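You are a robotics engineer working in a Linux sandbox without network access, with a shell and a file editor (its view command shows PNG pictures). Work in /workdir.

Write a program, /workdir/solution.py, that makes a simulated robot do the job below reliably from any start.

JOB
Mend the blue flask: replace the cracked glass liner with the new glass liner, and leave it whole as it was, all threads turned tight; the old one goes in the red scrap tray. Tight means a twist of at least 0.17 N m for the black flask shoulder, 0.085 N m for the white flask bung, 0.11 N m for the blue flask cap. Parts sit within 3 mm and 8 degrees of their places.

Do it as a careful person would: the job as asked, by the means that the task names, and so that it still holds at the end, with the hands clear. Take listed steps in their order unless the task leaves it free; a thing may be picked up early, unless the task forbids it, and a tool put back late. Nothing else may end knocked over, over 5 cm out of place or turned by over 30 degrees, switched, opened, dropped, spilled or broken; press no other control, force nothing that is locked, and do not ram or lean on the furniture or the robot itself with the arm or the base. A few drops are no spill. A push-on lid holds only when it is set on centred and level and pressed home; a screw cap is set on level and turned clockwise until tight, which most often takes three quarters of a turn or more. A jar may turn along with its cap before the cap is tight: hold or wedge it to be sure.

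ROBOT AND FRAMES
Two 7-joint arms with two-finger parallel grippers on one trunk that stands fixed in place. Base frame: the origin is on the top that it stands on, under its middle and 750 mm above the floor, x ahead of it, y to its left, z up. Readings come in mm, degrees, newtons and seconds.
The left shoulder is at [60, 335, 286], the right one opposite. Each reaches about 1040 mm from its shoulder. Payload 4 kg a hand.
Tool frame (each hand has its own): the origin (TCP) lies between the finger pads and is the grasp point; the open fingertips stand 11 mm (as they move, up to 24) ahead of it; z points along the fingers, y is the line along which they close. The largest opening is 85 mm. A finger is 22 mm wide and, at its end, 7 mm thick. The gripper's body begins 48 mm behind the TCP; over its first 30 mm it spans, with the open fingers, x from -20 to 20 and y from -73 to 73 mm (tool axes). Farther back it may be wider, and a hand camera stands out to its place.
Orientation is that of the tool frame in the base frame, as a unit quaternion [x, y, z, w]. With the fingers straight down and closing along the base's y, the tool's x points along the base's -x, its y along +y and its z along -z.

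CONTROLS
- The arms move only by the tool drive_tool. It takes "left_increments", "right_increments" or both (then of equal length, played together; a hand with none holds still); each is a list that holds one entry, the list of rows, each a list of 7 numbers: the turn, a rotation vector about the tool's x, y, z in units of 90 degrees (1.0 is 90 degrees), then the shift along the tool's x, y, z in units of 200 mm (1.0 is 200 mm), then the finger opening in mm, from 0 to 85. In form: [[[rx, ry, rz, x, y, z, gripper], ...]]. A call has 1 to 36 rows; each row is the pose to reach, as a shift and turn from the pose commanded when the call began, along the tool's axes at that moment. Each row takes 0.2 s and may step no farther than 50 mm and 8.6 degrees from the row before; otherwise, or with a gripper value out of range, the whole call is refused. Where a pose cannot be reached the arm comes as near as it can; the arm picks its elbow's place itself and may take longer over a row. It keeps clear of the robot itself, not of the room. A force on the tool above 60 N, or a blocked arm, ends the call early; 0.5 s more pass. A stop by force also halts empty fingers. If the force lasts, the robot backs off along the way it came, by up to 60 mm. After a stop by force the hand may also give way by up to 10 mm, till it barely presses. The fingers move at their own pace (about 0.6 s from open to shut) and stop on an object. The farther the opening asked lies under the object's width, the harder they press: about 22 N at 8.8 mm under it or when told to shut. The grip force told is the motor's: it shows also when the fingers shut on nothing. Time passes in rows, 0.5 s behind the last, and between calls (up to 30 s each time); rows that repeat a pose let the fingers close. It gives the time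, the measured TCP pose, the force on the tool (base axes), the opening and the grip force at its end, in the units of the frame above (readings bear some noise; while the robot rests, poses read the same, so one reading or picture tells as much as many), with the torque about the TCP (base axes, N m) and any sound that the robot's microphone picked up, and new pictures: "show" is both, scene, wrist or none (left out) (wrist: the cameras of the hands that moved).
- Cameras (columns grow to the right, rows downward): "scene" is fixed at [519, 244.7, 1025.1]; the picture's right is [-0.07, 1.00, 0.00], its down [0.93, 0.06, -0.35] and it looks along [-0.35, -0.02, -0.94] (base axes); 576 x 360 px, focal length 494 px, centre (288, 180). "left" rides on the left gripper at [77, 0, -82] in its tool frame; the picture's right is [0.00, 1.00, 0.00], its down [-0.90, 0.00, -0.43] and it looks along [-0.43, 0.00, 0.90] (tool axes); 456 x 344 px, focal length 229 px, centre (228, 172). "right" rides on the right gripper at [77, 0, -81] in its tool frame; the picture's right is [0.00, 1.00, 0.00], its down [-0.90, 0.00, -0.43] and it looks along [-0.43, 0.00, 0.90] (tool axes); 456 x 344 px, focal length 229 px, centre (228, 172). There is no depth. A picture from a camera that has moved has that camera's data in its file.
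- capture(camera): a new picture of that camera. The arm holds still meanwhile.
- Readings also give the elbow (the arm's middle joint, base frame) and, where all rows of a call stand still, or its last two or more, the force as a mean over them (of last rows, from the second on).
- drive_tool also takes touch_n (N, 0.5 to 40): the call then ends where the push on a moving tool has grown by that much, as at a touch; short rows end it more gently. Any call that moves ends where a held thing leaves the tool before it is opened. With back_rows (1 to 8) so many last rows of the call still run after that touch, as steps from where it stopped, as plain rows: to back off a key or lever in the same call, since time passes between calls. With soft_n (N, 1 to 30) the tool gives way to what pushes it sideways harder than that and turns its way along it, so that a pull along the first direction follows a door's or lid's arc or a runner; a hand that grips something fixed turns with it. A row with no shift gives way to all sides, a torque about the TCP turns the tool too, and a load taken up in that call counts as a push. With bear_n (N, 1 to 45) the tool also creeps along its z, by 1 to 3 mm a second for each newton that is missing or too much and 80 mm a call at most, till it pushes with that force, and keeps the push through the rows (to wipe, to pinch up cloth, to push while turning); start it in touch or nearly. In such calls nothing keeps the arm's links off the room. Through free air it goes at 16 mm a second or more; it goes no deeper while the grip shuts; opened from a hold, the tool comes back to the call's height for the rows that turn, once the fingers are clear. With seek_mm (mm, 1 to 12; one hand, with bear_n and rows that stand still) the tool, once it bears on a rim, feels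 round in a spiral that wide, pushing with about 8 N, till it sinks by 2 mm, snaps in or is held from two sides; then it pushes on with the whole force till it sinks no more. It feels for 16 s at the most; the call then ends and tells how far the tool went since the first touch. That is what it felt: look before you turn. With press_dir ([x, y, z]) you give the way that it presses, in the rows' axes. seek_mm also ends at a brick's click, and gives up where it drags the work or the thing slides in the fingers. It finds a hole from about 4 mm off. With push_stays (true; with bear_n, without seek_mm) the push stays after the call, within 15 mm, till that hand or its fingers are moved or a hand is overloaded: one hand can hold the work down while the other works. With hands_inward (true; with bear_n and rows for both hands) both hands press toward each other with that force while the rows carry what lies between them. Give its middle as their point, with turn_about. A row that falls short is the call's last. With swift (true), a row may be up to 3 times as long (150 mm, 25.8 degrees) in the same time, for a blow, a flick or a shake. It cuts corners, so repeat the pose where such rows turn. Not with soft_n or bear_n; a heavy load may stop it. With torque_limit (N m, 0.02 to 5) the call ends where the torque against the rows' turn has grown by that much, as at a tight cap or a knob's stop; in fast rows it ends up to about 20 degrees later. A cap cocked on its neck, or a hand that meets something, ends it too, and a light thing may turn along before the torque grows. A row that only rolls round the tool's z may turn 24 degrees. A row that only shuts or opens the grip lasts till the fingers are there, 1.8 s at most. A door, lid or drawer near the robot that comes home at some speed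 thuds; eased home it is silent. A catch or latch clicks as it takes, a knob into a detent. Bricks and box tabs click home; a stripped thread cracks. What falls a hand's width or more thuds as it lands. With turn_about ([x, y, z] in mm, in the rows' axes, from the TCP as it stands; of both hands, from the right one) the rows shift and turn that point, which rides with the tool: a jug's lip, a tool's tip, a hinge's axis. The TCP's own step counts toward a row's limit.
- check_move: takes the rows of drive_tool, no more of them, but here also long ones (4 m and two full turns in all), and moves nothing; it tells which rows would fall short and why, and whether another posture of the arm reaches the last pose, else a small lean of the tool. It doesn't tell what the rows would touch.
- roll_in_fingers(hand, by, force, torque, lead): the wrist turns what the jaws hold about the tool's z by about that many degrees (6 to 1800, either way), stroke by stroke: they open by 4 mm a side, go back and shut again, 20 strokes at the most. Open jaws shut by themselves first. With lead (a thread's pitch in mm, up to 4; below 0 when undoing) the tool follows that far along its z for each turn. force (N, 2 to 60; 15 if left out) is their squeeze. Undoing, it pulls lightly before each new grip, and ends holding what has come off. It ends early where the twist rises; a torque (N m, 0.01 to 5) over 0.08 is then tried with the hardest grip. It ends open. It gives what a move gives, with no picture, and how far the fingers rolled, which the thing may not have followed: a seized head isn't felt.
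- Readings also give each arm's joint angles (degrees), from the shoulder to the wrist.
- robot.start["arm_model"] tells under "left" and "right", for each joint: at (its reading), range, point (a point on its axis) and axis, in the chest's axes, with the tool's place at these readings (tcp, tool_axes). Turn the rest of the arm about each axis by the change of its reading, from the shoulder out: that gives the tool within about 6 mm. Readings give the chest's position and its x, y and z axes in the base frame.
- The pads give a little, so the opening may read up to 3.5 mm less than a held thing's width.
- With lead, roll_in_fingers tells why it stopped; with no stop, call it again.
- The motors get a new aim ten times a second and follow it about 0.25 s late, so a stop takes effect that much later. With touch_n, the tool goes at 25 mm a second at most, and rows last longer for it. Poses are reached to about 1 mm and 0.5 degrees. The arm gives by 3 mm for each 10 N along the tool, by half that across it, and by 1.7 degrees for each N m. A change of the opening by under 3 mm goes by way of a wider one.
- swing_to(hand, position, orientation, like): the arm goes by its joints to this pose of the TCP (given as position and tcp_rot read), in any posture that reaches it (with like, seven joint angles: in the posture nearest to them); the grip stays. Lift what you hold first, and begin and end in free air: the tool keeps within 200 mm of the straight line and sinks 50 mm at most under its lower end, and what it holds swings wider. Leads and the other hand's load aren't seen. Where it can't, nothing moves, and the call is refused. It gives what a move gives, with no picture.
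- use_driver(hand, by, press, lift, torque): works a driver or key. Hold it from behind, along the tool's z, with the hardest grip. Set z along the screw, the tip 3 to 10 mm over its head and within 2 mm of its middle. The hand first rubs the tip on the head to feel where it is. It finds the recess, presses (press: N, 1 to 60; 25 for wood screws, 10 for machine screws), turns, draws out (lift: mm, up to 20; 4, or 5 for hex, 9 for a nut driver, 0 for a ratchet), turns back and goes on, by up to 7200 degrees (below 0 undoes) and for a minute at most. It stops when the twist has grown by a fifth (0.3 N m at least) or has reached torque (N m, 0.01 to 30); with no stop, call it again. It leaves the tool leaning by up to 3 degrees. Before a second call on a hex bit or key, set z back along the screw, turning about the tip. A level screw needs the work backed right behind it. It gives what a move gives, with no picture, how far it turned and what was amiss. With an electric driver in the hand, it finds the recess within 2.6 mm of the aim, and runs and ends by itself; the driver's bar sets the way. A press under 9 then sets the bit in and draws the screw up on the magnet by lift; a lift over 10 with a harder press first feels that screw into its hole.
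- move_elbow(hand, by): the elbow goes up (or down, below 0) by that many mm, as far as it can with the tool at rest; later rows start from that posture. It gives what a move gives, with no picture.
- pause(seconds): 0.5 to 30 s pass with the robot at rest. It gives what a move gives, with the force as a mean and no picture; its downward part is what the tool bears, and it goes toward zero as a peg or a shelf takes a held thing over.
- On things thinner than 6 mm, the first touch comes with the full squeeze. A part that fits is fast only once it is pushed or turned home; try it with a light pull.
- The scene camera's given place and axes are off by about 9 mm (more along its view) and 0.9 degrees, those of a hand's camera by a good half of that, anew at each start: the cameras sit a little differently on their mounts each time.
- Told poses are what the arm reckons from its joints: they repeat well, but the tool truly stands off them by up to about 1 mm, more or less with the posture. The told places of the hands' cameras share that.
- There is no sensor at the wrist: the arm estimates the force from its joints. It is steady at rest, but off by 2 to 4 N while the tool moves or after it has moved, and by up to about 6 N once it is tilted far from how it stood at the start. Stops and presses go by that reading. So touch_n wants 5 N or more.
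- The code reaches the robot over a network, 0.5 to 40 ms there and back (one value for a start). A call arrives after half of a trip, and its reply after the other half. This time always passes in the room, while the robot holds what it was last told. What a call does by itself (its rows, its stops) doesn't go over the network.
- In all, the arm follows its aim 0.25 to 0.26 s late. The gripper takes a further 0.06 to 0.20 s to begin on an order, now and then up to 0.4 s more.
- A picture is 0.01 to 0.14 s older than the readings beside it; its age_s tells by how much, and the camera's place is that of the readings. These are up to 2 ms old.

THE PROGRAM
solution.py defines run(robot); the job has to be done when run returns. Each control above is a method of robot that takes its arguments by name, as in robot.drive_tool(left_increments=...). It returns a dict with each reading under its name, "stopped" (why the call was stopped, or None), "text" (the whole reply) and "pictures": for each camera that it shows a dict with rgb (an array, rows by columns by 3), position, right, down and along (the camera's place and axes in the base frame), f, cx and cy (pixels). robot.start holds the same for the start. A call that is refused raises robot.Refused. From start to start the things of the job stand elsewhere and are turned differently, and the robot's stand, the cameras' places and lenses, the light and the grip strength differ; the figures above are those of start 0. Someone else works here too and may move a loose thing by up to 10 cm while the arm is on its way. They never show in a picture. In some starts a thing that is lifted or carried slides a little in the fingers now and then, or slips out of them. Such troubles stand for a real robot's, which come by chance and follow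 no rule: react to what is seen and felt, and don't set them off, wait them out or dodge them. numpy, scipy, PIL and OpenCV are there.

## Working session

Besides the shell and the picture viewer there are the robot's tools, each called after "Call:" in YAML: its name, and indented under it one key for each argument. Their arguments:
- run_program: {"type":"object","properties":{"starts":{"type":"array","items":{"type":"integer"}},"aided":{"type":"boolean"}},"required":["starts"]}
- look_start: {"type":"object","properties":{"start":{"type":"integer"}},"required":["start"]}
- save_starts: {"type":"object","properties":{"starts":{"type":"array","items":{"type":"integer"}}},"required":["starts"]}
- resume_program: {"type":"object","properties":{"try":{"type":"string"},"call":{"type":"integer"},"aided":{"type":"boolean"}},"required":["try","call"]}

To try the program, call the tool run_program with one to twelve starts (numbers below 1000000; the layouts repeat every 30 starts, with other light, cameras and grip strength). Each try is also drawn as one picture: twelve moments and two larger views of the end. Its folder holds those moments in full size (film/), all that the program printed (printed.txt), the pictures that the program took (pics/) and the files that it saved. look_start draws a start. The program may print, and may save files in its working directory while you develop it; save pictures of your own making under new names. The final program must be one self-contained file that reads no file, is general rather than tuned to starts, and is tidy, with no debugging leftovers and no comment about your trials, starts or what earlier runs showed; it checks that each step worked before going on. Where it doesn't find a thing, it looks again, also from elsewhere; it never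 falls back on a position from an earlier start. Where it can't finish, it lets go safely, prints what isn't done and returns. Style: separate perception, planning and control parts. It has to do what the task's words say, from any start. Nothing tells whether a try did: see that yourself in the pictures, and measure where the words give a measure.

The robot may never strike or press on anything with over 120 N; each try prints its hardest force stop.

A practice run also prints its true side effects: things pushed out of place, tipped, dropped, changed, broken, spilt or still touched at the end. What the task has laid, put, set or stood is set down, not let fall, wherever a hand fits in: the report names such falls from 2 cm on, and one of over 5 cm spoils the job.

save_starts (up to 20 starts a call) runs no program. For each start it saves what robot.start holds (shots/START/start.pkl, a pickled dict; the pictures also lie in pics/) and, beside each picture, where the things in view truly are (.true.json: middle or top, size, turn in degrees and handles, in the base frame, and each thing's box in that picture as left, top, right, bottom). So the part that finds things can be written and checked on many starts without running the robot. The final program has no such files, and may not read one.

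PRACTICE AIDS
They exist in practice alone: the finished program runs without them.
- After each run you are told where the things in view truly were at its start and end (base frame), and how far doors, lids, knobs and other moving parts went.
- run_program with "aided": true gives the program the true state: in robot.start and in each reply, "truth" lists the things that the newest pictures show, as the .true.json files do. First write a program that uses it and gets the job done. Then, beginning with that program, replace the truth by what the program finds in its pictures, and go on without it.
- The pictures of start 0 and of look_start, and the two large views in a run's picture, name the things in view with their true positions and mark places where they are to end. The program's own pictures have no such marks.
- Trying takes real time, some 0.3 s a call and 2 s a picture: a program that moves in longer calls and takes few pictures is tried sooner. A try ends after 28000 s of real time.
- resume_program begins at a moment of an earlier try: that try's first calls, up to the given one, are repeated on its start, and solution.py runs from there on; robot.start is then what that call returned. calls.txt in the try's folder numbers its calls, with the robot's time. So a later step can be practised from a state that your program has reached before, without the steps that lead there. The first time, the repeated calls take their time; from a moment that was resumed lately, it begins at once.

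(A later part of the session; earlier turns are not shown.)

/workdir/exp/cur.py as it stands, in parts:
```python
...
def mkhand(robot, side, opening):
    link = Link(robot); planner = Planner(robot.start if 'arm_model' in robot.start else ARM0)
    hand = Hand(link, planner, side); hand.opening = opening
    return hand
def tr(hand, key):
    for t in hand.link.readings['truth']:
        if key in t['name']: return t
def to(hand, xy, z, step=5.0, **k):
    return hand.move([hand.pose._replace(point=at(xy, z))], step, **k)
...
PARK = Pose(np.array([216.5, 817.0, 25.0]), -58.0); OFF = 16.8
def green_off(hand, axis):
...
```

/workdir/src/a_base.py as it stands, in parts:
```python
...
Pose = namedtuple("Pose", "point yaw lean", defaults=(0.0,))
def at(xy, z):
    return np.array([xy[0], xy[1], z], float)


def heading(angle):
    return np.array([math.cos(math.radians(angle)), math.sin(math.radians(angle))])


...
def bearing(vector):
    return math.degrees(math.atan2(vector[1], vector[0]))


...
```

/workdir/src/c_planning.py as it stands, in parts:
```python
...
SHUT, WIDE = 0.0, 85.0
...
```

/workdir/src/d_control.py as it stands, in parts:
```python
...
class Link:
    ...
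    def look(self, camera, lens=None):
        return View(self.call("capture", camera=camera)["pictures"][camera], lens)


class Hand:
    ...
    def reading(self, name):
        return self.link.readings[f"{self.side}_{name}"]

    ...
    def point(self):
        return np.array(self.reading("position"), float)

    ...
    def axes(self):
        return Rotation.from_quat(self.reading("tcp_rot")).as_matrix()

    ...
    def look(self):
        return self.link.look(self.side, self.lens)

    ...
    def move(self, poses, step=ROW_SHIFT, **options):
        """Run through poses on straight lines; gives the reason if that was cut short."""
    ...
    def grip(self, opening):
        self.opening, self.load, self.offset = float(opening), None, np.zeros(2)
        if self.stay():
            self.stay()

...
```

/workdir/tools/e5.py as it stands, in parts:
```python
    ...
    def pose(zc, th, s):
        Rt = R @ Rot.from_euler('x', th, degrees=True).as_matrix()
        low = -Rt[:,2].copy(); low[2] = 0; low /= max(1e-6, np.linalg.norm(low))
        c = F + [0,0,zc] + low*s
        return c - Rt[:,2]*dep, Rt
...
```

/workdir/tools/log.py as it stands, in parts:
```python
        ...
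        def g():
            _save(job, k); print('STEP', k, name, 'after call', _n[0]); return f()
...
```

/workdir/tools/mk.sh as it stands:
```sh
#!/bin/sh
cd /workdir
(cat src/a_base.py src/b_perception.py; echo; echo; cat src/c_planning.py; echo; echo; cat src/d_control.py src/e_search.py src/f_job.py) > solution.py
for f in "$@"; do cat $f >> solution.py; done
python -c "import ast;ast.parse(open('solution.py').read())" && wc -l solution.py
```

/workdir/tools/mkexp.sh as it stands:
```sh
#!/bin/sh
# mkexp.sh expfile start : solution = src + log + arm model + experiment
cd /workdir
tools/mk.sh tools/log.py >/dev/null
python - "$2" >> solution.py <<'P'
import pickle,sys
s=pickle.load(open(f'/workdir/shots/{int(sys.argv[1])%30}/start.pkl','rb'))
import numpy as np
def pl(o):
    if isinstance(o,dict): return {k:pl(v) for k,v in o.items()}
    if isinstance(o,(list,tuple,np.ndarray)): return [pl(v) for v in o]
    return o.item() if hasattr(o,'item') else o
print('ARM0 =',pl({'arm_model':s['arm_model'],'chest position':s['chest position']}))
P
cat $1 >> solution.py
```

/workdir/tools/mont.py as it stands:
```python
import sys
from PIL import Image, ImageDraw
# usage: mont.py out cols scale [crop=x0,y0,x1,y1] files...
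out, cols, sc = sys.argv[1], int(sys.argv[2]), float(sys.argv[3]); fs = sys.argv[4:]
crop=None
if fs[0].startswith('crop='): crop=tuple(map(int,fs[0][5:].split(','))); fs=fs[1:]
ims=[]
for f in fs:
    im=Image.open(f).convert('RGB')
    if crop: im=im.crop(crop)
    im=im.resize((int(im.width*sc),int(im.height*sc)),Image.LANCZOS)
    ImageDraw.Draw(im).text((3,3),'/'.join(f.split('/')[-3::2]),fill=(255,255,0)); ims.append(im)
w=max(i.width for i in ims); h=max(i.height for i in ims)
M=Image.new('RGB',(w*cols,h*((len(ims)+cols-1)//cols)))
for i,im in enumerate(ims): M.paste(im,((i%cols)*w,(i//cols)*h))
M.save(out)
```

View /workdir/view/a.png

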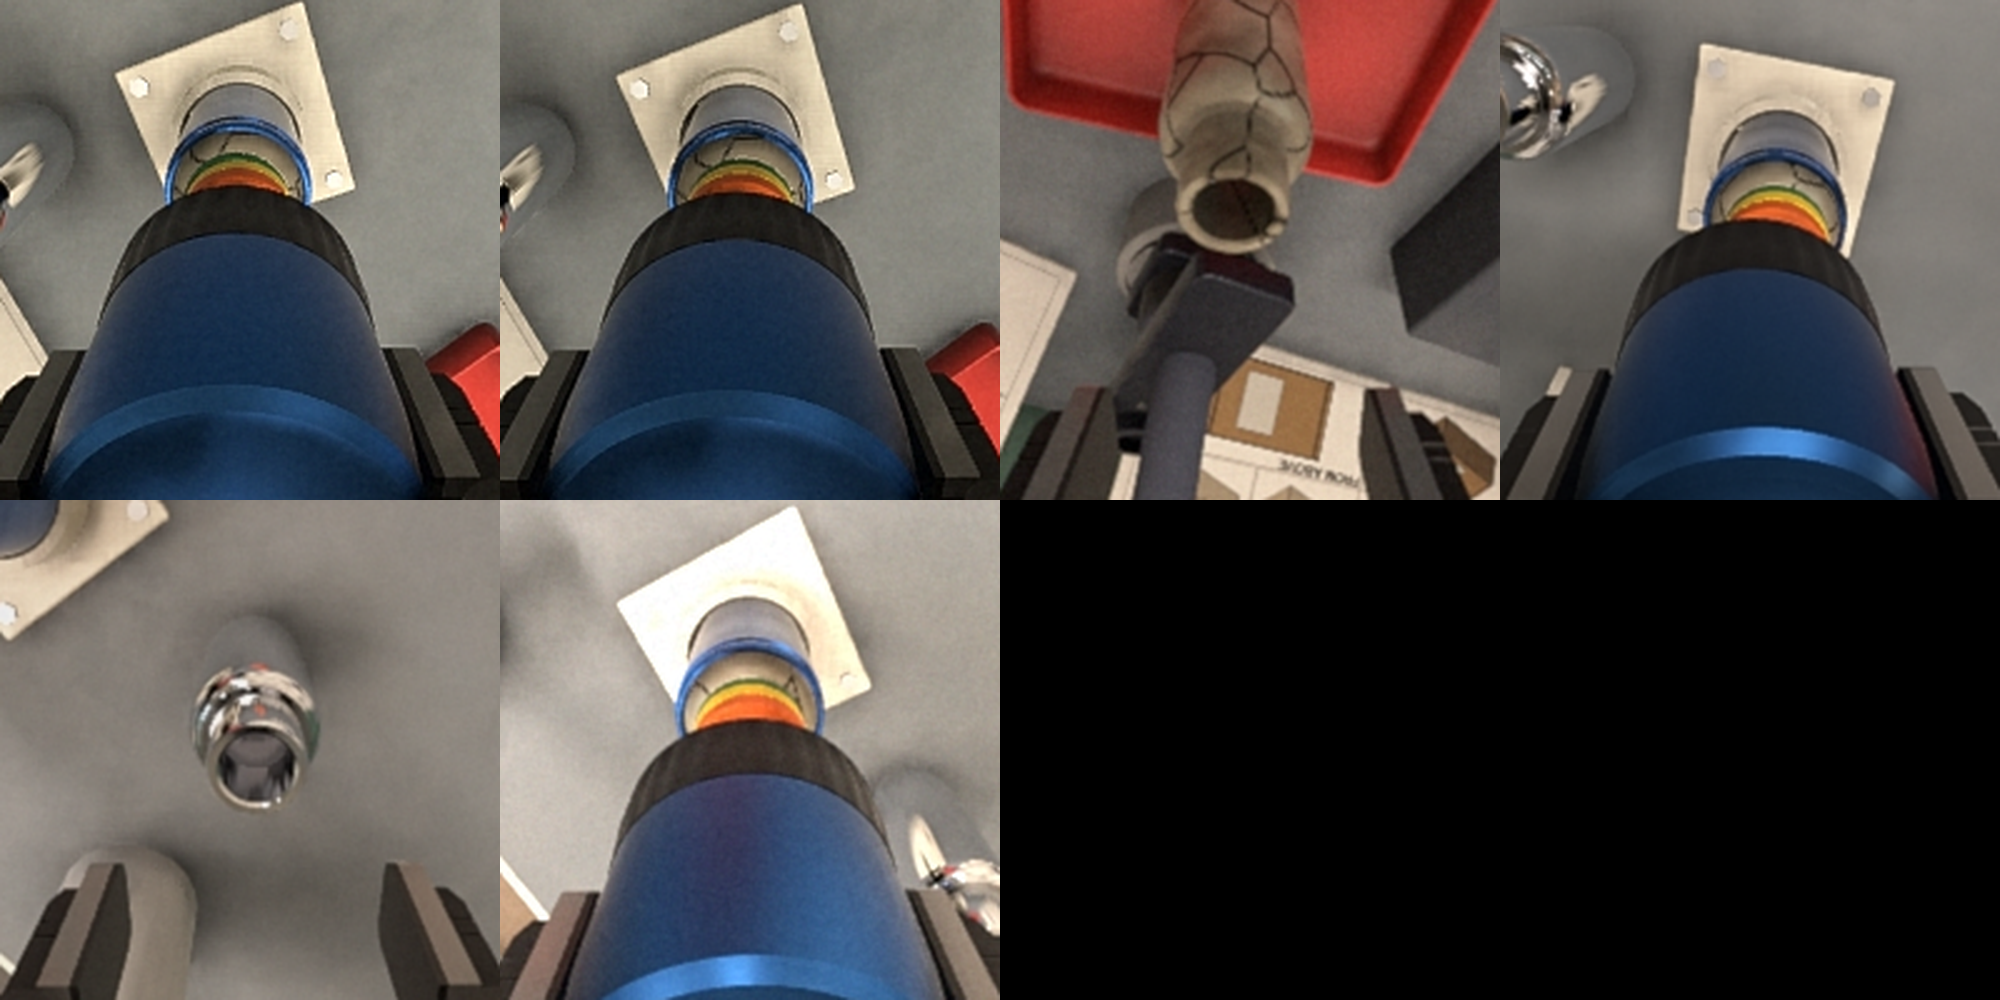

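```bash
cd /workdir && cat >> exp/lib.py <<'P'
def st(hand, *keys):
    return ' '.join(f"{k}:{[int(v) for v in tr(hand,k)['centre']]}t{tr(hand,k)['tilt']}" if tr(hand,k) else k+':-' for k in keys).replace(', ', ',')
def green_inside(hand, axis, opening, z=28.5):
    hand.move([Pose(at(hand.pose.point, max(60.0, hand.pose.point[2])), hand.pose.yaw), Pose(at(PARK.point, max(60.0, hand.pose.point[2])), PARK.yaw), Pose(at(PARK.point, 45.0), PARK.yaw)])
    hand.grip(3.0); hand.look(); ring = np.array(tr(hand,'green')['centre'][:2])
    to(hand, ring, 40.0, 20.0); to(hand, ring, z, touch_n=7.0); hand.grip(opening); w = hand.reading('grip_width'), hand.point
    hand.move([Pose(at(hand.pose.point, 215.0), PARK.yaw), Pose(at(axis, 215.0), -110.0)])
    return w
def green_park(hand, z=28.5):
    hand.move([Pose(at(hand.pose.point, 215.0), hand.pose.yaw), Pose(at(PARK.point, 215.0), PARK.yaw), Pose(at(PARK.point, 40.0), PARK.yaw)])
    to(hand, PARK.point[:2], z); hand.grip(3.0)
P
cat > exp/e12.py <<'P'
def run(robot):
    hand = mkhand(robot, 'left', 56.0); axis = np.array([175.2, 648.5])
    hand.pose = Pose(hand.point, PARK.yaw)
    for opening in (13.0, 14.5, 16.0):
        w = green_inside(hand, axis, opening); hand.look(); print('RESULT held', opening, w, hand.point, st(hand,'green'))
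        if tr(hand,'green')['centre'][2] < 100: continue
        for dx, dy in [(0,0),(0.8,0),(0,0.8),(-0.8,0),(0,-0.8)]:
            xy = axis + (dx, dy)
            to(hand, xy, 197.0); p = hand.point
            s = to(hand, xy, 184.0, 2.0, touch_n=6.0); q = hand.point
            hand.look(); a = st(hand,'green','new')
            to(hand, hand.point[:2], 198.0); 
            print('RESULT hop', dx, dy, np.round(p[:2]-axis,1), np.round(q[:2]-axis,1), q[2], bool(s), a)
            if tr(hand,'green')['tilt'] > 4: break
        green_park(hand)
P
cat exp/lib.py exp/e12.py > exp/cur.py; tools/mkexp.sh exp/cur.py 8
```

```text
(no output)
```

Call:
resume_program:
  try: "035_start8"
  call: 140
  aided: true

```text
start 8: the program ran to its end; ended at 328 s after 54 calls; force stops 0; side effects: none; picture: runs/049_start8/film.png
truly, at the start (base frame, mm): new glass liner middle [58.0, 685.0, 75.0], turned 60.0 degrees; black flask shoulder middle [175.0, 650.0, 146.0], turned 90.0 degrees; blue flask cap middle [175.0, 650.0, 171.0], turned 90.0 degrees; scrap tray top [270.0, 355.0, 4.0], turned 115.0 degrees; address label middle [144.0, 120.0, 75.0], turned 90.0 degrees; brown mailer right inner wall middle [233.0, -19.0, 2.0], turned to 0.0 degrees (shut 90.0, open 0.0); brown mailer right front ear middle [329.0, -107.0, 2.0], turned to -0.0 degrees (shut 90.0, open 0.0); brown mailer right wall top middle [233.0, -57.0, 2.0], turned to 0.0 degrees (shut 90.0, open 0.0); brown mailer right outer wall middle [233.0, -96.0, 2.0], turned to 0.0 degrees (shut 90.0, open 0.0); label feeder middle [104.0, 120.0, 38.0], turned 90.0 degrees; blue flask case middle [175.0, 650.0, 69.0], turned 90.0 degrees; brown mailer front wall middle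 [330.0, -230.0, 2.0], turned to 0.0 degrees (shut 90.0, open 0.0); flask leaflet middle [-104.0, 533.0, 133.0], turned 89.0 degrees; brown mailer right back ear middle [137.0, -107.0, 2.0], turned to 0.0 degrees (shut 90.0, open 0.0); brown mailer middle [233.0, -230.0, 2.0], turned 90.0 degrees
truly, at the end (base frame, mm): new glass liner middle [175.0, 649.0, 91.0], turned 161.0 degrees; green buffer ring middle [216.0, 816.0, 5.0], turned 165.0 degrees; yellow centring ring middle [288.0, 580.0, 5.0], turned -28.0 degrees; orange lip seal middle [288.0, 580.0, 16.0], turned -28.0 degrees; black flask shoulder middle [273.0, 734.0, 26.0], turned 51.0 degrees; blue flask cap middle [273.0, 734.0, 51.0], turned 51.0 degrees; cracked glass liner middle [266.0, 359.0, 79.0], turned 3.0 degrees; scrap tray top [270.0, 355.0, 4.0], turned 115.0 degrees; blue flask case middle [175.0, 649.0, 69.0], turned 104.0 degrees; flask leaflet middle [-104.0, 533.0, 133.0], turned 89.0 degrees; red stopper box middle [215.0, -570.0, 14.0], turned 174.0 degrees
truly, parts that move: brown mailer right inner wall turns from 90 (shut) to 0 (open) degrees: 0 at the start, 0 to 0 on the way, 0 at the end; brown mailer right front ear turns from 90 (shut) to 0 (open) degrees: -0 at the start, -0 to -0 on the way, -0 at the end; brown mailer right wall top turns from 90 (shut) to 0 (open) degrees: 0 at the start, 0 to 0 on the way, 0 at the end; brown mailer right outer wall turns from 90 (shut) to 0 (open) degrees: 0 at the start, 0 to 0 on the way, 0 at the end; brown mailer front wall turns from 90 (shut) to 0 (open) degrees: 0 at the start, 0 to 0 on the way, 0 at the end; brown mailer right back ear turns from 90 (shut) to 0 (open) degrees: 0 at the start, 0 to 0 on the way, 0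 at the end
[273,734,51]y51t0 cracked:[266,359,79]y3t0 case:[175,649,69]y104t0 tray:[270,355,18]y115t0
#39 [312.8] l n=2  p=[175.6, 648.8, 197.4] yaw=-110 tilt=0.3 F=[-0.1, 1.1, 0.4] w=16.0  
RESULT hop 0.8 0 [0.9 0.3] [0.4 0.3] 189.9 True green:[175,649,167]t2 new:[175,649,91]t0
#40 [313.5] l n=1  p=[175.6, 648.6, 196.7] yaw=-110 tilt=0.3 F=[-0.9, 1.6, 2.1] w=16.0  
#41 [315.1] l n=7 {'touch_n': 6.0} p=[175.8, 649.5, 190.8] yaw=-110 tilt=0.3 F=[0.3, 1.1, 2.0] w=16.0 STOP the force on the tool changed by as much 
#42 look left new:[175,649,91]y160t0 green:[175,650,168]y113t3 yellow:[288,580,5]y-28t0 orange:[288,580,16]y-28t0 shoulder:[273,734,26]y51t0 cap:[273,734,51]y51t0 cracked:[266,359,79]y3t0 case:[175,649,69]y104t0 tray:[270,355,18]y115t0
#43 [316.1] l n=2  p=[175.5, 649.1, 198.5] yaw=-110 tilt=0.5 F=[-1.3, 2.4, 0.8] w=16.0  
RESULT hop 0 0.8 [0.4 0.1] [0.6 1. ] 190.8 True green:[175,650,168]t3 new:[175,649,91]t0
#44 [316.8] l n=1  p=[174.3, 647.6, 197.5] yaw=-110 tilt=0.5 F=[-0.3, 1.6, 0.2] w=16.0  
#45 [318.6] l n=7 {'touch_n': 6.0} p=[174.8, 647.8, 189.9] yaw=-110 tilt=0.3 F=[-0.7, 1.7, 3.4] w=16.0 STOP the force on the tool changed by as much 
#46 look left new:[175,649,91]y160t0 green:[174,648,167]y114t1 yellow:[288,580,5]y-28t0 orange:[288,580,16]y-28t0 shoulder:[273,734,26]y51t0 cap:[273,734,51]y51t0 cracked:[266,359,79]y3t0 case:[175,649,69]y104t0 tray:[270,355,18]y115t0
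#47 [319.5] l n=2  p=[174.3, 648.3, 198.3] yaw=-110 tilt=0.3 F=[-1.0, 1.9, -0.1] w=16.0  
RESULT hop -0.8 0 [-0.9 -0.9] [-0.4 -0.7] 189.9 True green:[174,648,167]t1 new:[175,649,91]t0
#48 [320.2] l n=1  p=[174.1, 647.8, 197.0] yaw=-110 tilt=0.2 F=[-0.2, 1.0, 1.3] w=16.0  
#49 [322.0] l n=7 {'touch_n': 6.0} p=[174.5, 648.6, 189.8] yaw=-110 tilt=0.2 F=[-0.8, 1.3, 2.6] w=16.0 STOP the force on the tool changed by as much 
#50 look left new:[175,649,91]y161t0 green:[174,649,167]y114t1 yellow:[288,580,5]y-28t0 orange:[288,580,16]y-28t0 shoulder:[273,734,26]y51t0 cap:[273,734,51]y51t0 cracked:[266,359,79]y3t0 case:[175,649,69]y104t0 tray:[270,355,18]y115t0
#51 [323.0] l n=2  p=[174.4, 648.4, 198.0] yaw=-110 tilt=0.1 F=[-1.6, 1.3, -0.3] w=16.0  
RESULT hop 0 -0.8 [-1.1 -0.7] [-0.7  0.1] 189.8 True green:[174,649,167]t1 new:[175,649,91]t0
#52 [326.1] l n=13  p=[216.4, 816.2, 39.6] yaw=-58 tilt=0.3 F=[-1.6, 1.9, 1.7] w=16.0  
#53 [327.2] l n=3  p=[216.2, 815.9, 28.0] yaw=-58 tilt=0.1 F=[-0.5, 1.3, 2.1] w=16.0  
#54 [328.3] l n=1  p=[216.1, 815.7, 28.8] yaw=-58 tilt=0.1 F=[-1.9, 2.3, 2.4] w=2.1
```

```bash
cd /workdir && grep RESULT runs/049_start8/printed.txt
```

```text
RESULT held 13.0 (12.8, array([216.3, 818.7,  28.7])) [176.1 648.5 214.9] green:[215,818,5]t0
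RESULT held 14.5 (13.7, array([214.6, 818.7,  28.7])) [175.9 648.5 215.1] green:[176,649,191]t0
RESULT hop 0 0 [0.7 0.3] [0.9 1.1] 189.9 True green:[176,650,166]t7 new:[175,649,91]t0
RESULT held 16.0 (16.0, array([217.2, 815.2,  28.5])) [175.  647.8 215.3] green:[175,649,192]t0
RESULT hop 0 0 [ 0.5 -0.3] [ 0.  -0.6] 189.9 True green:[175,648,167]t2 new:[175,649,91]t0
RESULT hop 0.8 0 [0.9 0.3] [0.4 0.3] 189.9 True green:[175,649,167]t2 new:[175,649,91]t0
RESULT hop 0 0.8 [0.4 0.1] [0.6 1. ] 190.8 True green:[175,650,168]t3 new:[175,649,91]t0
RESULT hop -0.8 0 [-0.9 -0.9] [-0.4 -0.7] 189.9 True green:[174,648,167]t1 new:[175,649,91]t0
RESULT hop 0 -0.8 [-1.1 -0.7] [-0.7  0.1] 189.8 True green:[174,649,167]t1 new:[175,649,91]t0
```

```bash
cd /workdir && cat > exp/e13.py <<'P'
def run(robot):
    hand = mkhand(robot, 'left', 56.0); axis = np.array([175.1, 648.4])
    hand.pose = Pose(hand.point, PARK.yaw)
    k = 0
    for opening, r, a0 in ((16.5, 1.5, 0), (16.5, 2.2, 30), (18.0, 1.5, 0), (18.0, 2.2, 30)):
        w = green_inside(hand, axis, opening); hand.look(); print('RESULT held', opening, w, hand.point, st(hand,'green'))
        X, Y = hand.axes[:2, 0], hand.axes[:2, 1]
        for a in range(a0, 360, 60):
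            xy = axis + r*(heading(a)[0]*X + heading(a)[1]*Y)
            to(hand, xy, 197.0); p = hand.point
            s = to(hand, xy, 184.0, 2.0, touch_n=6.0); q = hand.point
            hand.look(); info = st(hand,'green','new'); g = tr(hand,'green')
            to(hand, hand.point[:2], 198.0); 
            e = q[:2]-axis
            print('RESULT hop', r, a, 'xy', np.round([e@X, e@Y],1), q[2], bool(s), info)
            if g['tilt'] > 4 or g['centre'][2] > q[2] - 22:
                green_park(hand); green_inside(hand, axis, opening)
        green_park(hand)
P
cat exp/lib.py exp/e13.py > exp/cur.py; tools/mkexp.sh exp/cur.py 8;  python tools/mont.py view/a.png 4 2.2 crop=128,100,328,280 $(ls runs/049_start8/pics/*_left.png | tail -10 | sed -n '2,3p;5,10p')
```

```text
(no output)
```

View /workdir/view/a.png

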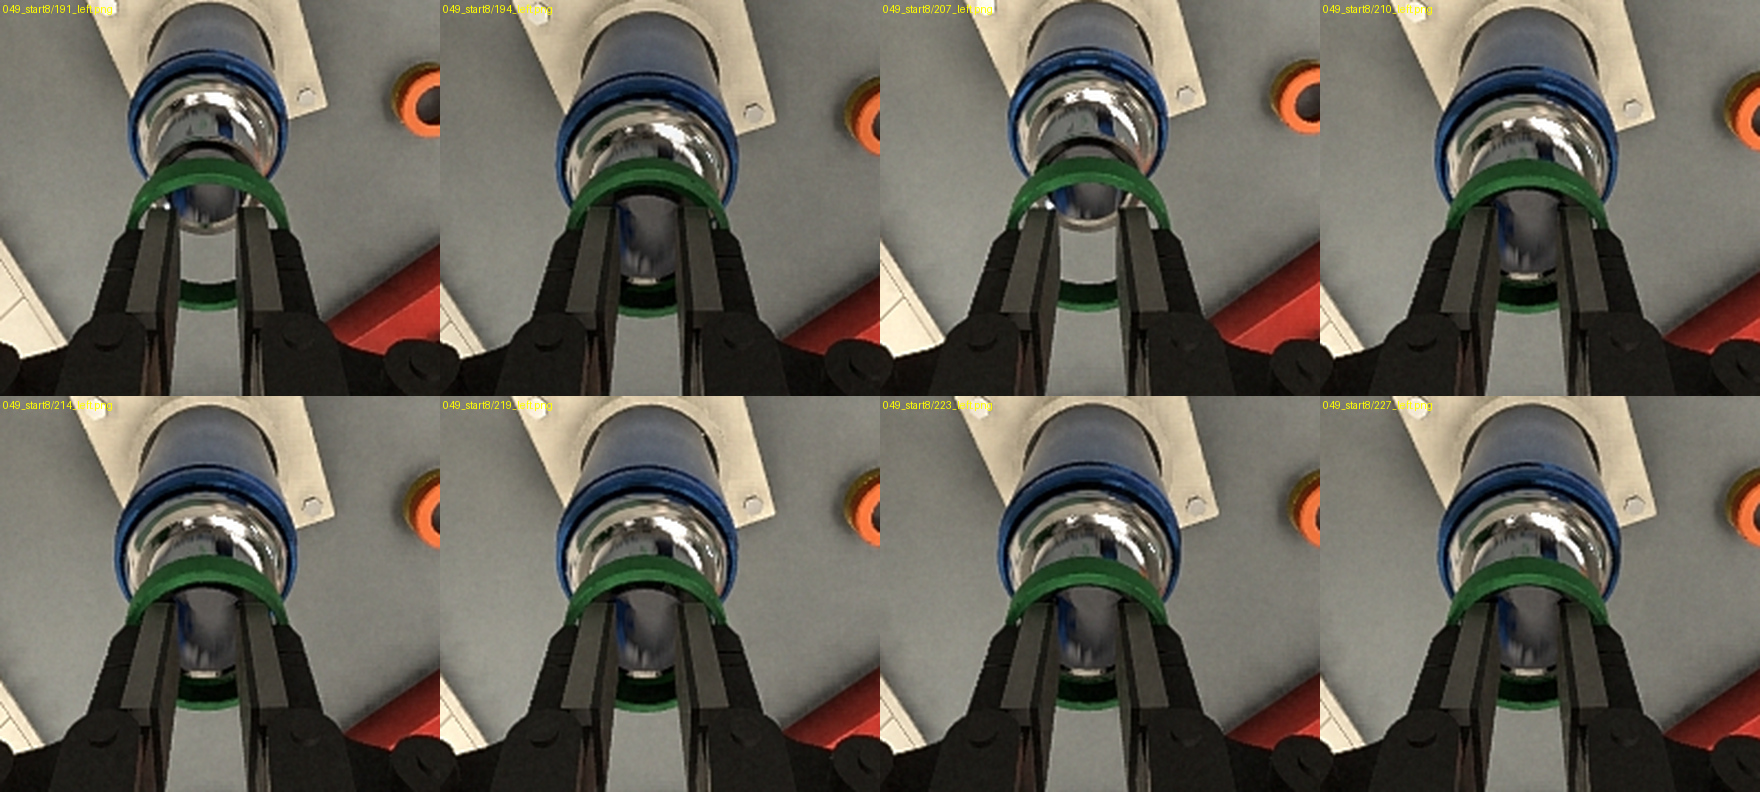

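Call:
resume_program:
  try: "035_start8"
  call: 140
  aided: true

```text
start 8: the program ran to its end; ended at 487 s after 200 calls; force stops 0; side effects: none; picture: runs/050_start8/film.png
truly, at the start (base frame, mm): new glass liner middle [58.0, 685.0, 75.0], turned 60.0 degrees; black flask shoulder middle [175.0, 650.0, 146.0], turned 90.0 degrees; blue flask cap middle [175.0, 650.0, 171.0], turned 90.0 degrees; scrap tray top [270.0, 355.0, 4.0], turned 115.0 degrees; address label middle [144.0, 120.0, 75.0], turned 90.0 degrees; brown mailer right inner wall middle [233.0, -19.0, 2.0], turned to 0.0 degrees (shut 90.0, open 0.0); brown mailer right front ear middle [329.0, -107.0, 2.0], turned to -0.0 degrees (shut 90.0, open 0.0); brown mailer right wall top middle [233.0, -57.0, 2.0], turned to 0.0 degrees (shut 90.0, open 0.0); brown mailer right outer wall middle [233.0, -96.0, 2.0], turned to 0.0 degrees (shut 90.0, open 0.0); label feeder middle [104.0, 120.0, 38.0], turned 90.0 degrees; blue flask case middle [175.0, 650.0, 69.0], turned 90.0 degrees; brown mailer front wall middle [330.0, -230.0, 2.0], turned to 0.0 degrees (shut 90.0, open 0.0); flask leaflet middle [-104.0, 533.0, 133.0], turned 89.0 degrees; brown mailer right back ear middle [137.0, -107.0, 2.0], turned to 0.0 degrees (shut 90.0, open 0.0); brown mailer middle [233.0, -230.0, 2.0], turned 90.0 degrees
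truly, at the end (base frame, mm): new glass liner middle [175.0, 649.0, 91.0], turned 160.0 degrees; green buffer ring middle [215.0, 817.0, 5.0], turned 167.0 degrees; yellow centring ring middle [288.0, 580.0, 5.0], turned -28.0 degrees; orange lip seal middle [288.0, 580.0, 16.0], turned -28.0 degrees; black flask shoulder middle [273.0, 734.0, 26.0], turned 51.0 degrees; blue flask cap middle [273.0, 734.0, 51.0], turned 51.0 degrees; cracked glass liner middle [266.0, 359.0, 79.0], turned 3.0 degrees; scrap tray top [270.0, 355.0, 4.0], turned 115.0 degrees; blue flask case middle [175.0, 649.0, 69.0], turned 104.0 degrees; flask leaflet middle [-104.0, 533.0, 133.0], turned 89.0 degrees; red stopper box middle [215.0, -570.0, 14.0], turned 174.0 degrees
truly, parts that move: brown mailer right inner wall turns from 90 (shut) to 0 (open) degrees: 0 at the start, 0 to 0 on the way, 0 at the end; brown mailer right front ear turns from 90 (shut) to 0 (open) degrees: -0 at the start, -0 to -0 on the way, -0 at the end; brown mailer right wall top turns from 90 (shut) to 0 (open) degrees: 0 at the start, 0 to 0 on the way, 0 at the end; brown mailer right outer wall turns from 90 (shut) to 0 (open) degrees: 0 at the start, 0 to 0 on the way, 0 at the end; brown mailer front wall turns from 90 (shut) to 0 (open) degrees: 0 at the start, 0 to 0 on the way, 0 at the end; brown mailer right back ear turns from 90 (shut) to 0 (open) degrees: 0 at the start, 0 to 0 on the way, 0 at the end
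#181 [462.9] l n=7 {'touch_n': 6.0} p=[173.5, 649.2, 191.5] yaw=-110 tilt=0.2 F=[-1.2, 0.7, 0.8] w=18.1 STOP the force on the tool changed by as much 
#182 look left new:[175,649,91]y161t0 green:[174,649,169]y113t0 yellow:[288,580,5]y-28t0 orange:[288,580,16]y-28t0 shoulder:[273,734,26]y51t0 cap:[273,734,51]y51t0 cracked:[266,359,79]y3t0 case:[175,649,69]y104t0 tray:[270,355,18]y115t0
#183 [463.8] l n=2  p=[173.6, 649.3, 198.2] yaw=-110 tilt=0.0 F=[0.2, 0.7, -0.1] w=18.1  
RESULT hop 2.2 270 xy [ 0.2 -1.8] 191.5 True green:[174,649,169]t0 new:[175,649,91]t0
#184 [464.5] l n=1  p=[174.5, 650.8, 196.7] yaw=-110 tilt=0.2 F=[-0.9, 1.4, 0.3] w=18.1  
#185 [466.2] l n=7 {'touch_n': 6.0} p=[175.4, 651.2, 191.4] yaw=-110 tilt=0.2 F=[-0.8, 2.8, 0.9] w=18.1 STOP the force on the tool changed by as much 
#186 look left new:[175,649,91]y160t0 green:[175,651,168]y113t5 yellow:[288,580,5]y-28t0 orange:[288,580,16]y-28t0 shoulder:[273,734,26]y51t0 cap:[273,734,51]y51t0 cracked:[266,359,79]y3t0 case:[175,649,69]y104t0 tray:[270,355,18]y115t0
#187 [467.2] l n=2  p=[175.0, 650.7, 198.1] yaw=-110 tilt=0.2 F=[-1.0, 1.7, 0.4] w=18.1  
RESULT hop 2.2 330 xy [ 2.7 -0.7] 191.4 True green:[175,651,168]t5 new:[175,649,91]t0
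#188 [470.3] l n=13  p=[215.0, 817.1, 41.0] yaw=-58 tilt=0.3 F=[-1.1, 1.0, 1.3] w=18.1  
#189 [471.4] l n=3  p=[215.0, 817.1, 28.9] yaw=-58 tilt=0.5 F=[-1.9, 1.6, 2.7] w=18.1  
#190 [473.5] l n=1  p=[215.2, 817.0, 28.9] yaw=-58 tilt=0.5 F=[-2.3, 1.2, 2.1] w=3.1  
#191 [474.6] l n=3  p=[215.6, 817.6, 45.8] yaw=-58 tilt=0.4 F=[-1.8, 0.6, 2.0] w=3.6  
#192 [475.3] l n=1  p=[215.5, 817.4, 45.8] yaw=-58 tilt=0.4 F=[-2.1, 0.3, 1.8] w=3.6  
#193 look left new:[175,649,91]y160t0 green:[216,817,5]y165t0 yellow:[288,580,5]y-28t0 orange:[288,580,16]y-28t0 shoulder:[273,734,26]y51t0 cap:[273,734,51]y51t0 cracked:[266,359,79]y3t0 case:[175,649,69]y104t0
#194 [476.1] l n=1  p=[215.3, 816.9, 41.0] yaw=-58 tilt=0.4 F=[-0.6, 1.1, 1.1] w=3.6  
#195 [477.2] l n=3 {'touch_n': 7.0} p=[214.9, 817.3, 29.4] yaw=-58 tilt=0.4 F=[-1.6, 1.4, 0.5] w=3.6  
#196 [478.1] l n=1  p=[214.9, 817.3, 29.4] yaw=-58 tilt=0.4 F=[-1.1, 2.0, 0.5] w=18.1  
#197 [481.0] l n=12  p=[174.3, 647.1, 215.0] yaw=-110 tilt=0.4 F=[-0.8, 4.8, 1.3] w=18.1  
#198 [484.1] l n=13  p=[214.8, 817.0, 40.6] yaw=-58 tilt=0.4 F=[-1.7, 1.2, 2.3] w=18.1  
#199 [485.2] l n=3  p=[215.8, 817.3, 29.6] yaw=-58 tilt=0.4 F=[-0.7, 1.9, 2.9] w=18.1  
#200 [486.9] l n=1  p=[215.6, 817.3, 29.4] yaw=-58 tilt=0.4 F=[-1.6, 1.4, 3.2] w=2.3
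```

```bash
cd /workdir && grep RESULT runs/050_start8/printed.txt
```

```text
RESULT held 16.5 (16.4, array([216. , 818.4,  29.1])) [176.2 648.5 215.5] green:[176,649,192]t2
RESULT hop 1.5 0 xy [2.8 0.6] 192.3 True green:[176,651,169]t5 new:[175,649,91]t0
RESULT hop 1.5 60 xy [0.3 0.9] 191.4 True green:[176,649,168]t3 new:[175,649,91]t0
RESULT hop 1.5 120 xy [0.3 1.7] 192.2 True green:[176,648,169]t1 new:[175,649,91]t0
RESULT hop 1.5 180 xy [-2.4  0. ] 192.3 True green:[174,647,169]t3 new:[175,649,91]t0
RESULT hop 1.5 240 xy [-0.9 -1. ] 191.3 True green:[174,648,168]t3 new:[175,649,91]t0
RESULT hop 1.5 300 xy [ 0.9 -1.1] 190.9 True green:[175,650,168]t0 new:[175,649,91]t0
RESULT held 16.5 (16.4, array([215.1, 816.1,  28.5])) [175.1 648.  215.8] green:[175,648,192]t1
RESULT hop 2.2 30 xy [2.3 0.8] 191.1 True green:[176,650,168]t6 new:[175,649,91]t0
RESULT hop 2.2 90 xy [0.2 1.7] 192.5 True green:[176,649,170]t0 new:[175,649,91]t0
RESULT hop 2.2 150 xy [-2.4  1.4] 193.1 True green:[175,646,171]t0 new:[175,649,91]t0
RESULT hop 2.2 210 xy [-2.2 -0.8] 192.5 True green:[174,647,170]t1 new:[175,649,91]t0
RESULT hop 2.2 270 xy [-0.2 -2.8] 192.8 True green:[173,650,170]t1 new:[175,649,91]t0
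RESULT hop 2.2 330 xy [ 2.4 -0.8] 190.7 True green:[175,650,168]t7 new:[175,649,91]t0
RESULT held 18.0 (17.6, array([217.3, 817.2,  29. ])) [175.  647.6 215.2] green:[175,648,191]t1
RESULT hop 1.5 0 xy [1.3 0.1] 190.4 True green:[175,650,167]t4 new:[175,649,91]t0
RESULT hop 1.5 60 xy [0.5 0.6] 191.3 True green:[176,649,168]t4 new:[175,649,91]t0
RESULT hop 1.5 120 xy [0.1 0.8] 191.9 True green:[176,648,169]t1 new:[175,649,91]t0
RESULT hop 1.5 180 xy [-1.7  0.6] 192.3 True green:[175,647,170]t0 new:[175,649,91]t0
RESULT hop 1.5 240 xy [-0.7 -0.9] 191.4 True green:[174,648,169]t1 new:[175,649,91]t0
RESULT hop 1.5 300 xy [ 0.6 -0.9] 191.3 True green:[174,650,169]t1 new:[175,649,91]t0
RESULT held 18.0 (18.1, array([217.4, 818.1,  28.9])) [174.3 648.1 215. ] green:[174,648,191]t1
RESULT hop 2.2 30 xy [1.6 0. ] 189.7 True green:[175,650,166]t2 new:[175,649,91]t0
RESULT hop 2.2 90 xy [0.6 2.4] 191.7 True green:[176,648,168]t3 new:[175,649,91]t0
RESULT hop 2.2 150 xy [-2.2  1.1] 191.6 True green:[175,647,169]t6 new:[175,649,91]t0
RESULT hop 2.2 210 xy [-2.3 -1.1] 190.9 True green:[174,647,168]t6 new:[175,649,91]t0
RESULT hop 2.2 270 xy [ 0.2 -1.8] 191.5 True green:[174,649,169]t0 new:[175,649,91]t0
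RESULT hop 2.2 330 xy [ 2.7 -0.7] 191.4 True green:[175,651,168]t5 new:[175,649,91]t0
```

```bash
cd /workdir && cat >> exp/lib.py <<'P'
def uncock(hand, axis):
    g = tr(hand,'green'); d = np.array(g['centre'][:2]) - axis; d /= np.linalg.norm(d)
    yaw = -110 + (bearing(d) + 90 + 110 + 90) % 180 - 90
    hand.grip(22.0)
    hand.move([Pose(at(axis - 12*d, 210.0), yaw)]); s = to(hand, axis - 12*d, 190.8, 3.0, touch_n=6.0); hand.grip(SHUT); w = hand.reading('grip_width')
    to(hand, axis - 12*d, 215.0); hand.look(); print('RESULT uncock', d.round(2), s, w, st(hand,'green'))
    if tr(hand,'green')['centre'][2] < 180: return False
    hand.move([Pose(at(PARK.point - at(17*d,0), 215.0), yaw), Pose(at(PARK.point - at(17*d,0), 45.0), yaw)]); to(hand, hand.pose.point[:2], 27.0, touch_n=6.0); hand.grip(22.0)
    return True
P
cat > exp/e14.py <<'P'
def run(robot):
    hand = mkhand(robot, 'left', 56.0); axis = np.array([175.1, 648.4])
    hand.pose = Pose(hand.point, PARK.yaw)
    for r, a in ((0,0),(1.0,0),(1.0,90),(1.3,180),(1.3,270),(1.6,45),(1.6,225),(2.0,90),(2.0,0),(2.0,270),(2.0,180)):
        w = green_inside(hand, axis, 15.5, 29.0); hand.look(); held = st(hand,'green')
        if tr(hand,'green')['centre'][2] < 100: print('RESULT not held', w); continue
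        X, Y = hand.axes[:2, 0], hand.axes[:2, 1]
        xy = axis + r*(heading(a)[0]*X + heading(a)[1]*Y)
        to(hand, xy, 197.0); 
        s = to(hand, xy, 184.0, 2.0, touch_n=6.0); q = hand.point
        hand.look(); info = st(hand,'green'); e = q[:2]-axis
        hand.grip(9.0); to(hand, hand.point[:2], 210.0); hand.look(); g = tr(hand,'green')
        print('RESULT', w[0], w[1][2], held, 'xy', np.round([e@X, e@Y],1), q[2], info, '->', st(hand,'green','new'))
        if g['centre'][2] > 150 and g['tilt'] > 15:
            if not uncock(hand, axis): break
        elif not green_off(hand, axis): break
P
cat exp/lib.py exp/e14.py > exp/cur.py; tools/mkexp.sh exp/cur.py 8
```

```text
(no output)
```

Call:
resume_program:
  try: "035_start8"
  call: 140
  aided: true

```text
start 8: the program ran to its end; ended at 420 s after 128 calls; force stops 0; side effects: fl buffer is still touched; picture: runs/051_start8/film.png
truly, at the start (base frame, mm): new glass liner middle [58.0, 685.0, 75.0], turned 60.0 degrees; black flask shoulder middle [175.0, 650.0, 146.0], turned 90.0 degrees; blue flask cap middle [175.0, 650.0, 171.0], turned 90.0 degrees; scrap tray top [270.0, 355.0, 4.0], turned 115.0 degrees; address label middle [144.0, 120.0, 75.0], turned 90.0 degrees; brown mailer right inner wall middle [233.0, -19.0, 2.0], turned to 0.0 degrees (shut 90.0, open 0.0); brown mailer right front ear middle [329.0, -107.0, 2.0], turned to -0.0 degrees (shut 90.0, open 0.0); brown mailer right wall top middle [233.0, -57.0, 2.0], turned to 0.0 degrees (shut 90.0, open 0.0); brown mailer right outer wall middle [233.0, -96.0, 2.0], turned to 0.0 degrees (shut 90.0, open 0.0); label feeder middle [104.0, 120.0, 38.0], turned 90.0 degrees; blue flask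 case middle [175.0, 650.0, 69.0], turned 90.0 degrees; brown mailer front wall middle [330.0, -230.0, 2.0], turned to 0.0 degrees (shut 90.0, open 0.0); flask leaflet middle [-104.0, 533.0, 133.0], turned 89.0 degrees; brown mailer right back ear middle [137.0, -107.0, 2.0], turned to 0.0 degrees (shut 90.0, open 0.0); brown mailer middle [233.0, -230.0, 2.0], turned 90.0 degrees
truly, at the end (base frame, mm): new glass liner middle [175.0, 649.0, 100.0], turned 166.0 degrees; green buffer ring middle [175.0, 649.0, 175.0], turned 70.0 degrees; yellow centring ring middle [288.0, 580.0, 5.0], turned -28.0 degrees; orange lip seal middle [288.0, 580.0, 16.0], turned -28.0 degrees; black flask shoulder middle [273.0, 734.0, 26.0], turned 51.0 degrees; blue flask cap middle [273.0, 734.0, 51.0], turned 51.0 degrees; cracked glass liner middle [266.0, 359.0, 79.0], turned 3.0 degrees; scrap tray top [270.0, 355.0, 4.0], turned 115.0 degrees; blue flask case middle [175.0, 649.0, 69.0], turned 106.0 degrees; flask leaflet middle [-104.0, 533.0, 133.0], turned 89.0 degrees; red scrap tray middle [270.0, 355.0, 18.0], turned 115.0 degrees; red stopper box middle [215.0, -570.0, 14.0], turned 174.0 degrees
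truly, parts that move: brown mailer right inner wall turns from 90 (shut) to 0 (open) degrees: 0 at the start, 0 to 0 on the way, 0 at the end; brown mailer right front ear turns from 90 (shut) to 0 (open) degrees: -0 at the start, -0 to -0 on the way, -0 at the end; brown mailer right wall top turns from 90 (shut) to 0 (open) degrees: 0 at the start, 0 to 0 on the way, 0 at the end; brown mailer right outer wall turns from 90 (shut) to 0 (open) degrees: 0 at the start, 0 to 0 on the way, 0 at the end; brown mailer front wall turns from 90 (shut) to 0 (open) degrees: 0 at the start, 0 to 0 on the way, 0 at the end; brown mailer right back ear turns from 90 (shut) to 0 (open) degrees: 0 at the start, 0 to 0 on the way, 0 at the end
09 look left new:[175,650,91]y172t0 green:[175,649,191]y68t0 yellow:[288,580,5]y-28t0 orange:[288,580,16]y-28t0 shoulder:[273,734,26]y51t0 cap:[273,734,51]y51t0 cracked:[266,359,79]y3t0 case:[175,649,69]y106t0 tray:[270,355,18]y115t0
#110 [400.4] l n=4  p=[174.4, 649.1, 197.2] yaw=-110 tilt=0.4 F=[-0.9, 1.3, 1.7] w=15.1  
#111 [402.0] l n=7 {'touch_n': 6.0} p=[174.2, 649.1, 191.1] yaw=-110 tilt=0.3 F=[-0.1, 1.6, 0.5] w=15.1 STOP the force on the tool changed by as much 
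#112 look left new:[175,650,91]y172t0 green:[174,649,168]y68t3 yellow:[288,580,5]y-28t0 orange:[288,580,16]y-28t0 shoulder:[273,734,26]y51t0 cap:[273,734,51]y51t0 cracked:[266,359,79]y3t0 case:[175,649,69]y106t0 tray:[270,355,18]y115t0
#113 [403.4] l n=1  p=[174.2, 649.2, 191.1] yaw=-110 tilt=0.3 F=[-0.5, 1.8, 0.7] w=9.2  
#114 [404.8] l n=4  p=[174.5, 649.2, 210.3] yaw=-110 tilt=0.4 F=[-0.5, 0.5, 0.2] w=9.2  
#115 look left new:[175,650,91]y172t0 green:[175,650,143]y70t0 yellow:[288,580,5]y-28t0 orange:[288,580,16]y-28t0 shoulder:[273,734,26]y51t0 cap:[273,734,51]y51t0 cracked:[266,359,79]y3t0 case:[175,649,69]y106t0 tray:[270,355,18]y115t0
RESULT 15.1 28.8 green:[175,649,191]t0 xy [ 0.3 -1.1] 191.1 green:[174,649,168]t3 -> green:[175,650,143]t0 new:[175,650,91]t0
#116 [405.9] l n=1  p=[174.5, 649.2, 210.3] yaw=-110 tilt=0.4 F=[-0.2, 0.3, 0.4] w=46.4  
#117 [406.6] l n=1  p=[174.8, 648.3, 205.3] yaw=-110 tilt=0.4 F=[-2.5, 1.1, 1.4] w=46.4  
#118 [409.1] l n=10 {'touch_n': 7.0} p=[174.8, 648.2, 159.7] yaw=-110 tilt=0.2 F=[-1.2, 1.2, 1.2] w=46.4  
#119 [410.7] l n=1  p=[174.8, 648.2, 159.9] yaw=-110 tilt=0.4 F=[-1.5, 0.8, 0.9] w=40.3  
#120 [411.6] l n=2  p=[174.7, 648.1, 177.9] yaw=-110 tilt=0.4 F=[-1.9, 0.7, -0.3] w=40.3  
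#121 [412.6] l n=2  p=[174.7, 648.4, 191.4] yaw=-110 tilt=0.4 F=[-0.9, 1.9, -1.7] w=38.4  
#122 [414.2] l n=1  p=[174.7, 648.3, 191.5] yaw=-110 tilt=0.3 F=[-0.6, 1.8, -1.4] w=37.2  
RESULT again 194.0
#123 [415.4] l n=1  p=[174.7, 648.3, 190.5] yaw=-110 tilt=0.3 F=[-0.6, 1.6, 0.2] w=38.0  
#124 [416.1] l n=1  p=[174.4, 648.0, 193.5] yaw=-110 tilt=0.3 F=[-1.0, 1.9, -0.6] w=38.4  
#125 [417.5] l n=1  p=[174.4, 648.0, 193.8] yaw=-110 tilt=0.3 F=[-0.1, 1.2, -2.0] w=38.4  
RESULT again 197.0
#126 [418.7] l n=1  p=[174.4, 648.0, 193.4] yaw=-110 tilt=0.3 F=[-0.1, 0.5, -0.9] w=38.4  
#127 [419.4] l n=1  p=[175.1, 648.7, 197.2] yaw=-110 tilt=0.3 F=[-0.7, 0.5, -0.4] w=38.0  
#128 [420.3] l n=1  p=[174.4, 648.1, 196.8] yaw=-110 tilt=0.3 F=[-0.9, 1.3, -0.2] w=36.8  
RESULT not held
```

```bash
cd /workdir && grep RESULT runs/051_start8/printed.txt
```

```text
RESULT 14.1 29.2 green:[176,649,192]t1 xy [1.4 0.3] 190.7 green:[176,650,166]t7 -> green:[175,649,160]t8 new:[175,649,91]t0
RESULT 15.1 28.9 green:[175,648,191]t1 xy [1.3 0.5] 190.0 green:[175,649,166]t0 -> green:[176,650,143]t0 new:[176,649,91]t0
RESULT again 194.0
RESULT again 197.0
RESULT 15.1 28.6 green:[175,648,192]t0 xy [-0.   0.8] 190.0 green:[176,648,166]t0 -> green:[176,648,143]t0 new:[176,649,91]t0
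RESULT 14.5 28.3 green:[175,648,191]t1 xy [-1.4 -0.1] 192.4 green:[174,648,169]t3 -> green:[175,648,164]t24 new:[176,649,91]t0
RESULT uncock [-0.24 -0.97] None 5.7 green:[174,644,196]t3
RESULT 15.1 28.8 green:[175,649,191]t0 xy [ 0.3 -1.1] 191.1 green:[174,649,168]t3 -> green:[175,650,143]t0 new:[175,650,91]t0
RESULT again 194.0
RESULT again 197.0
RESULT not held
```

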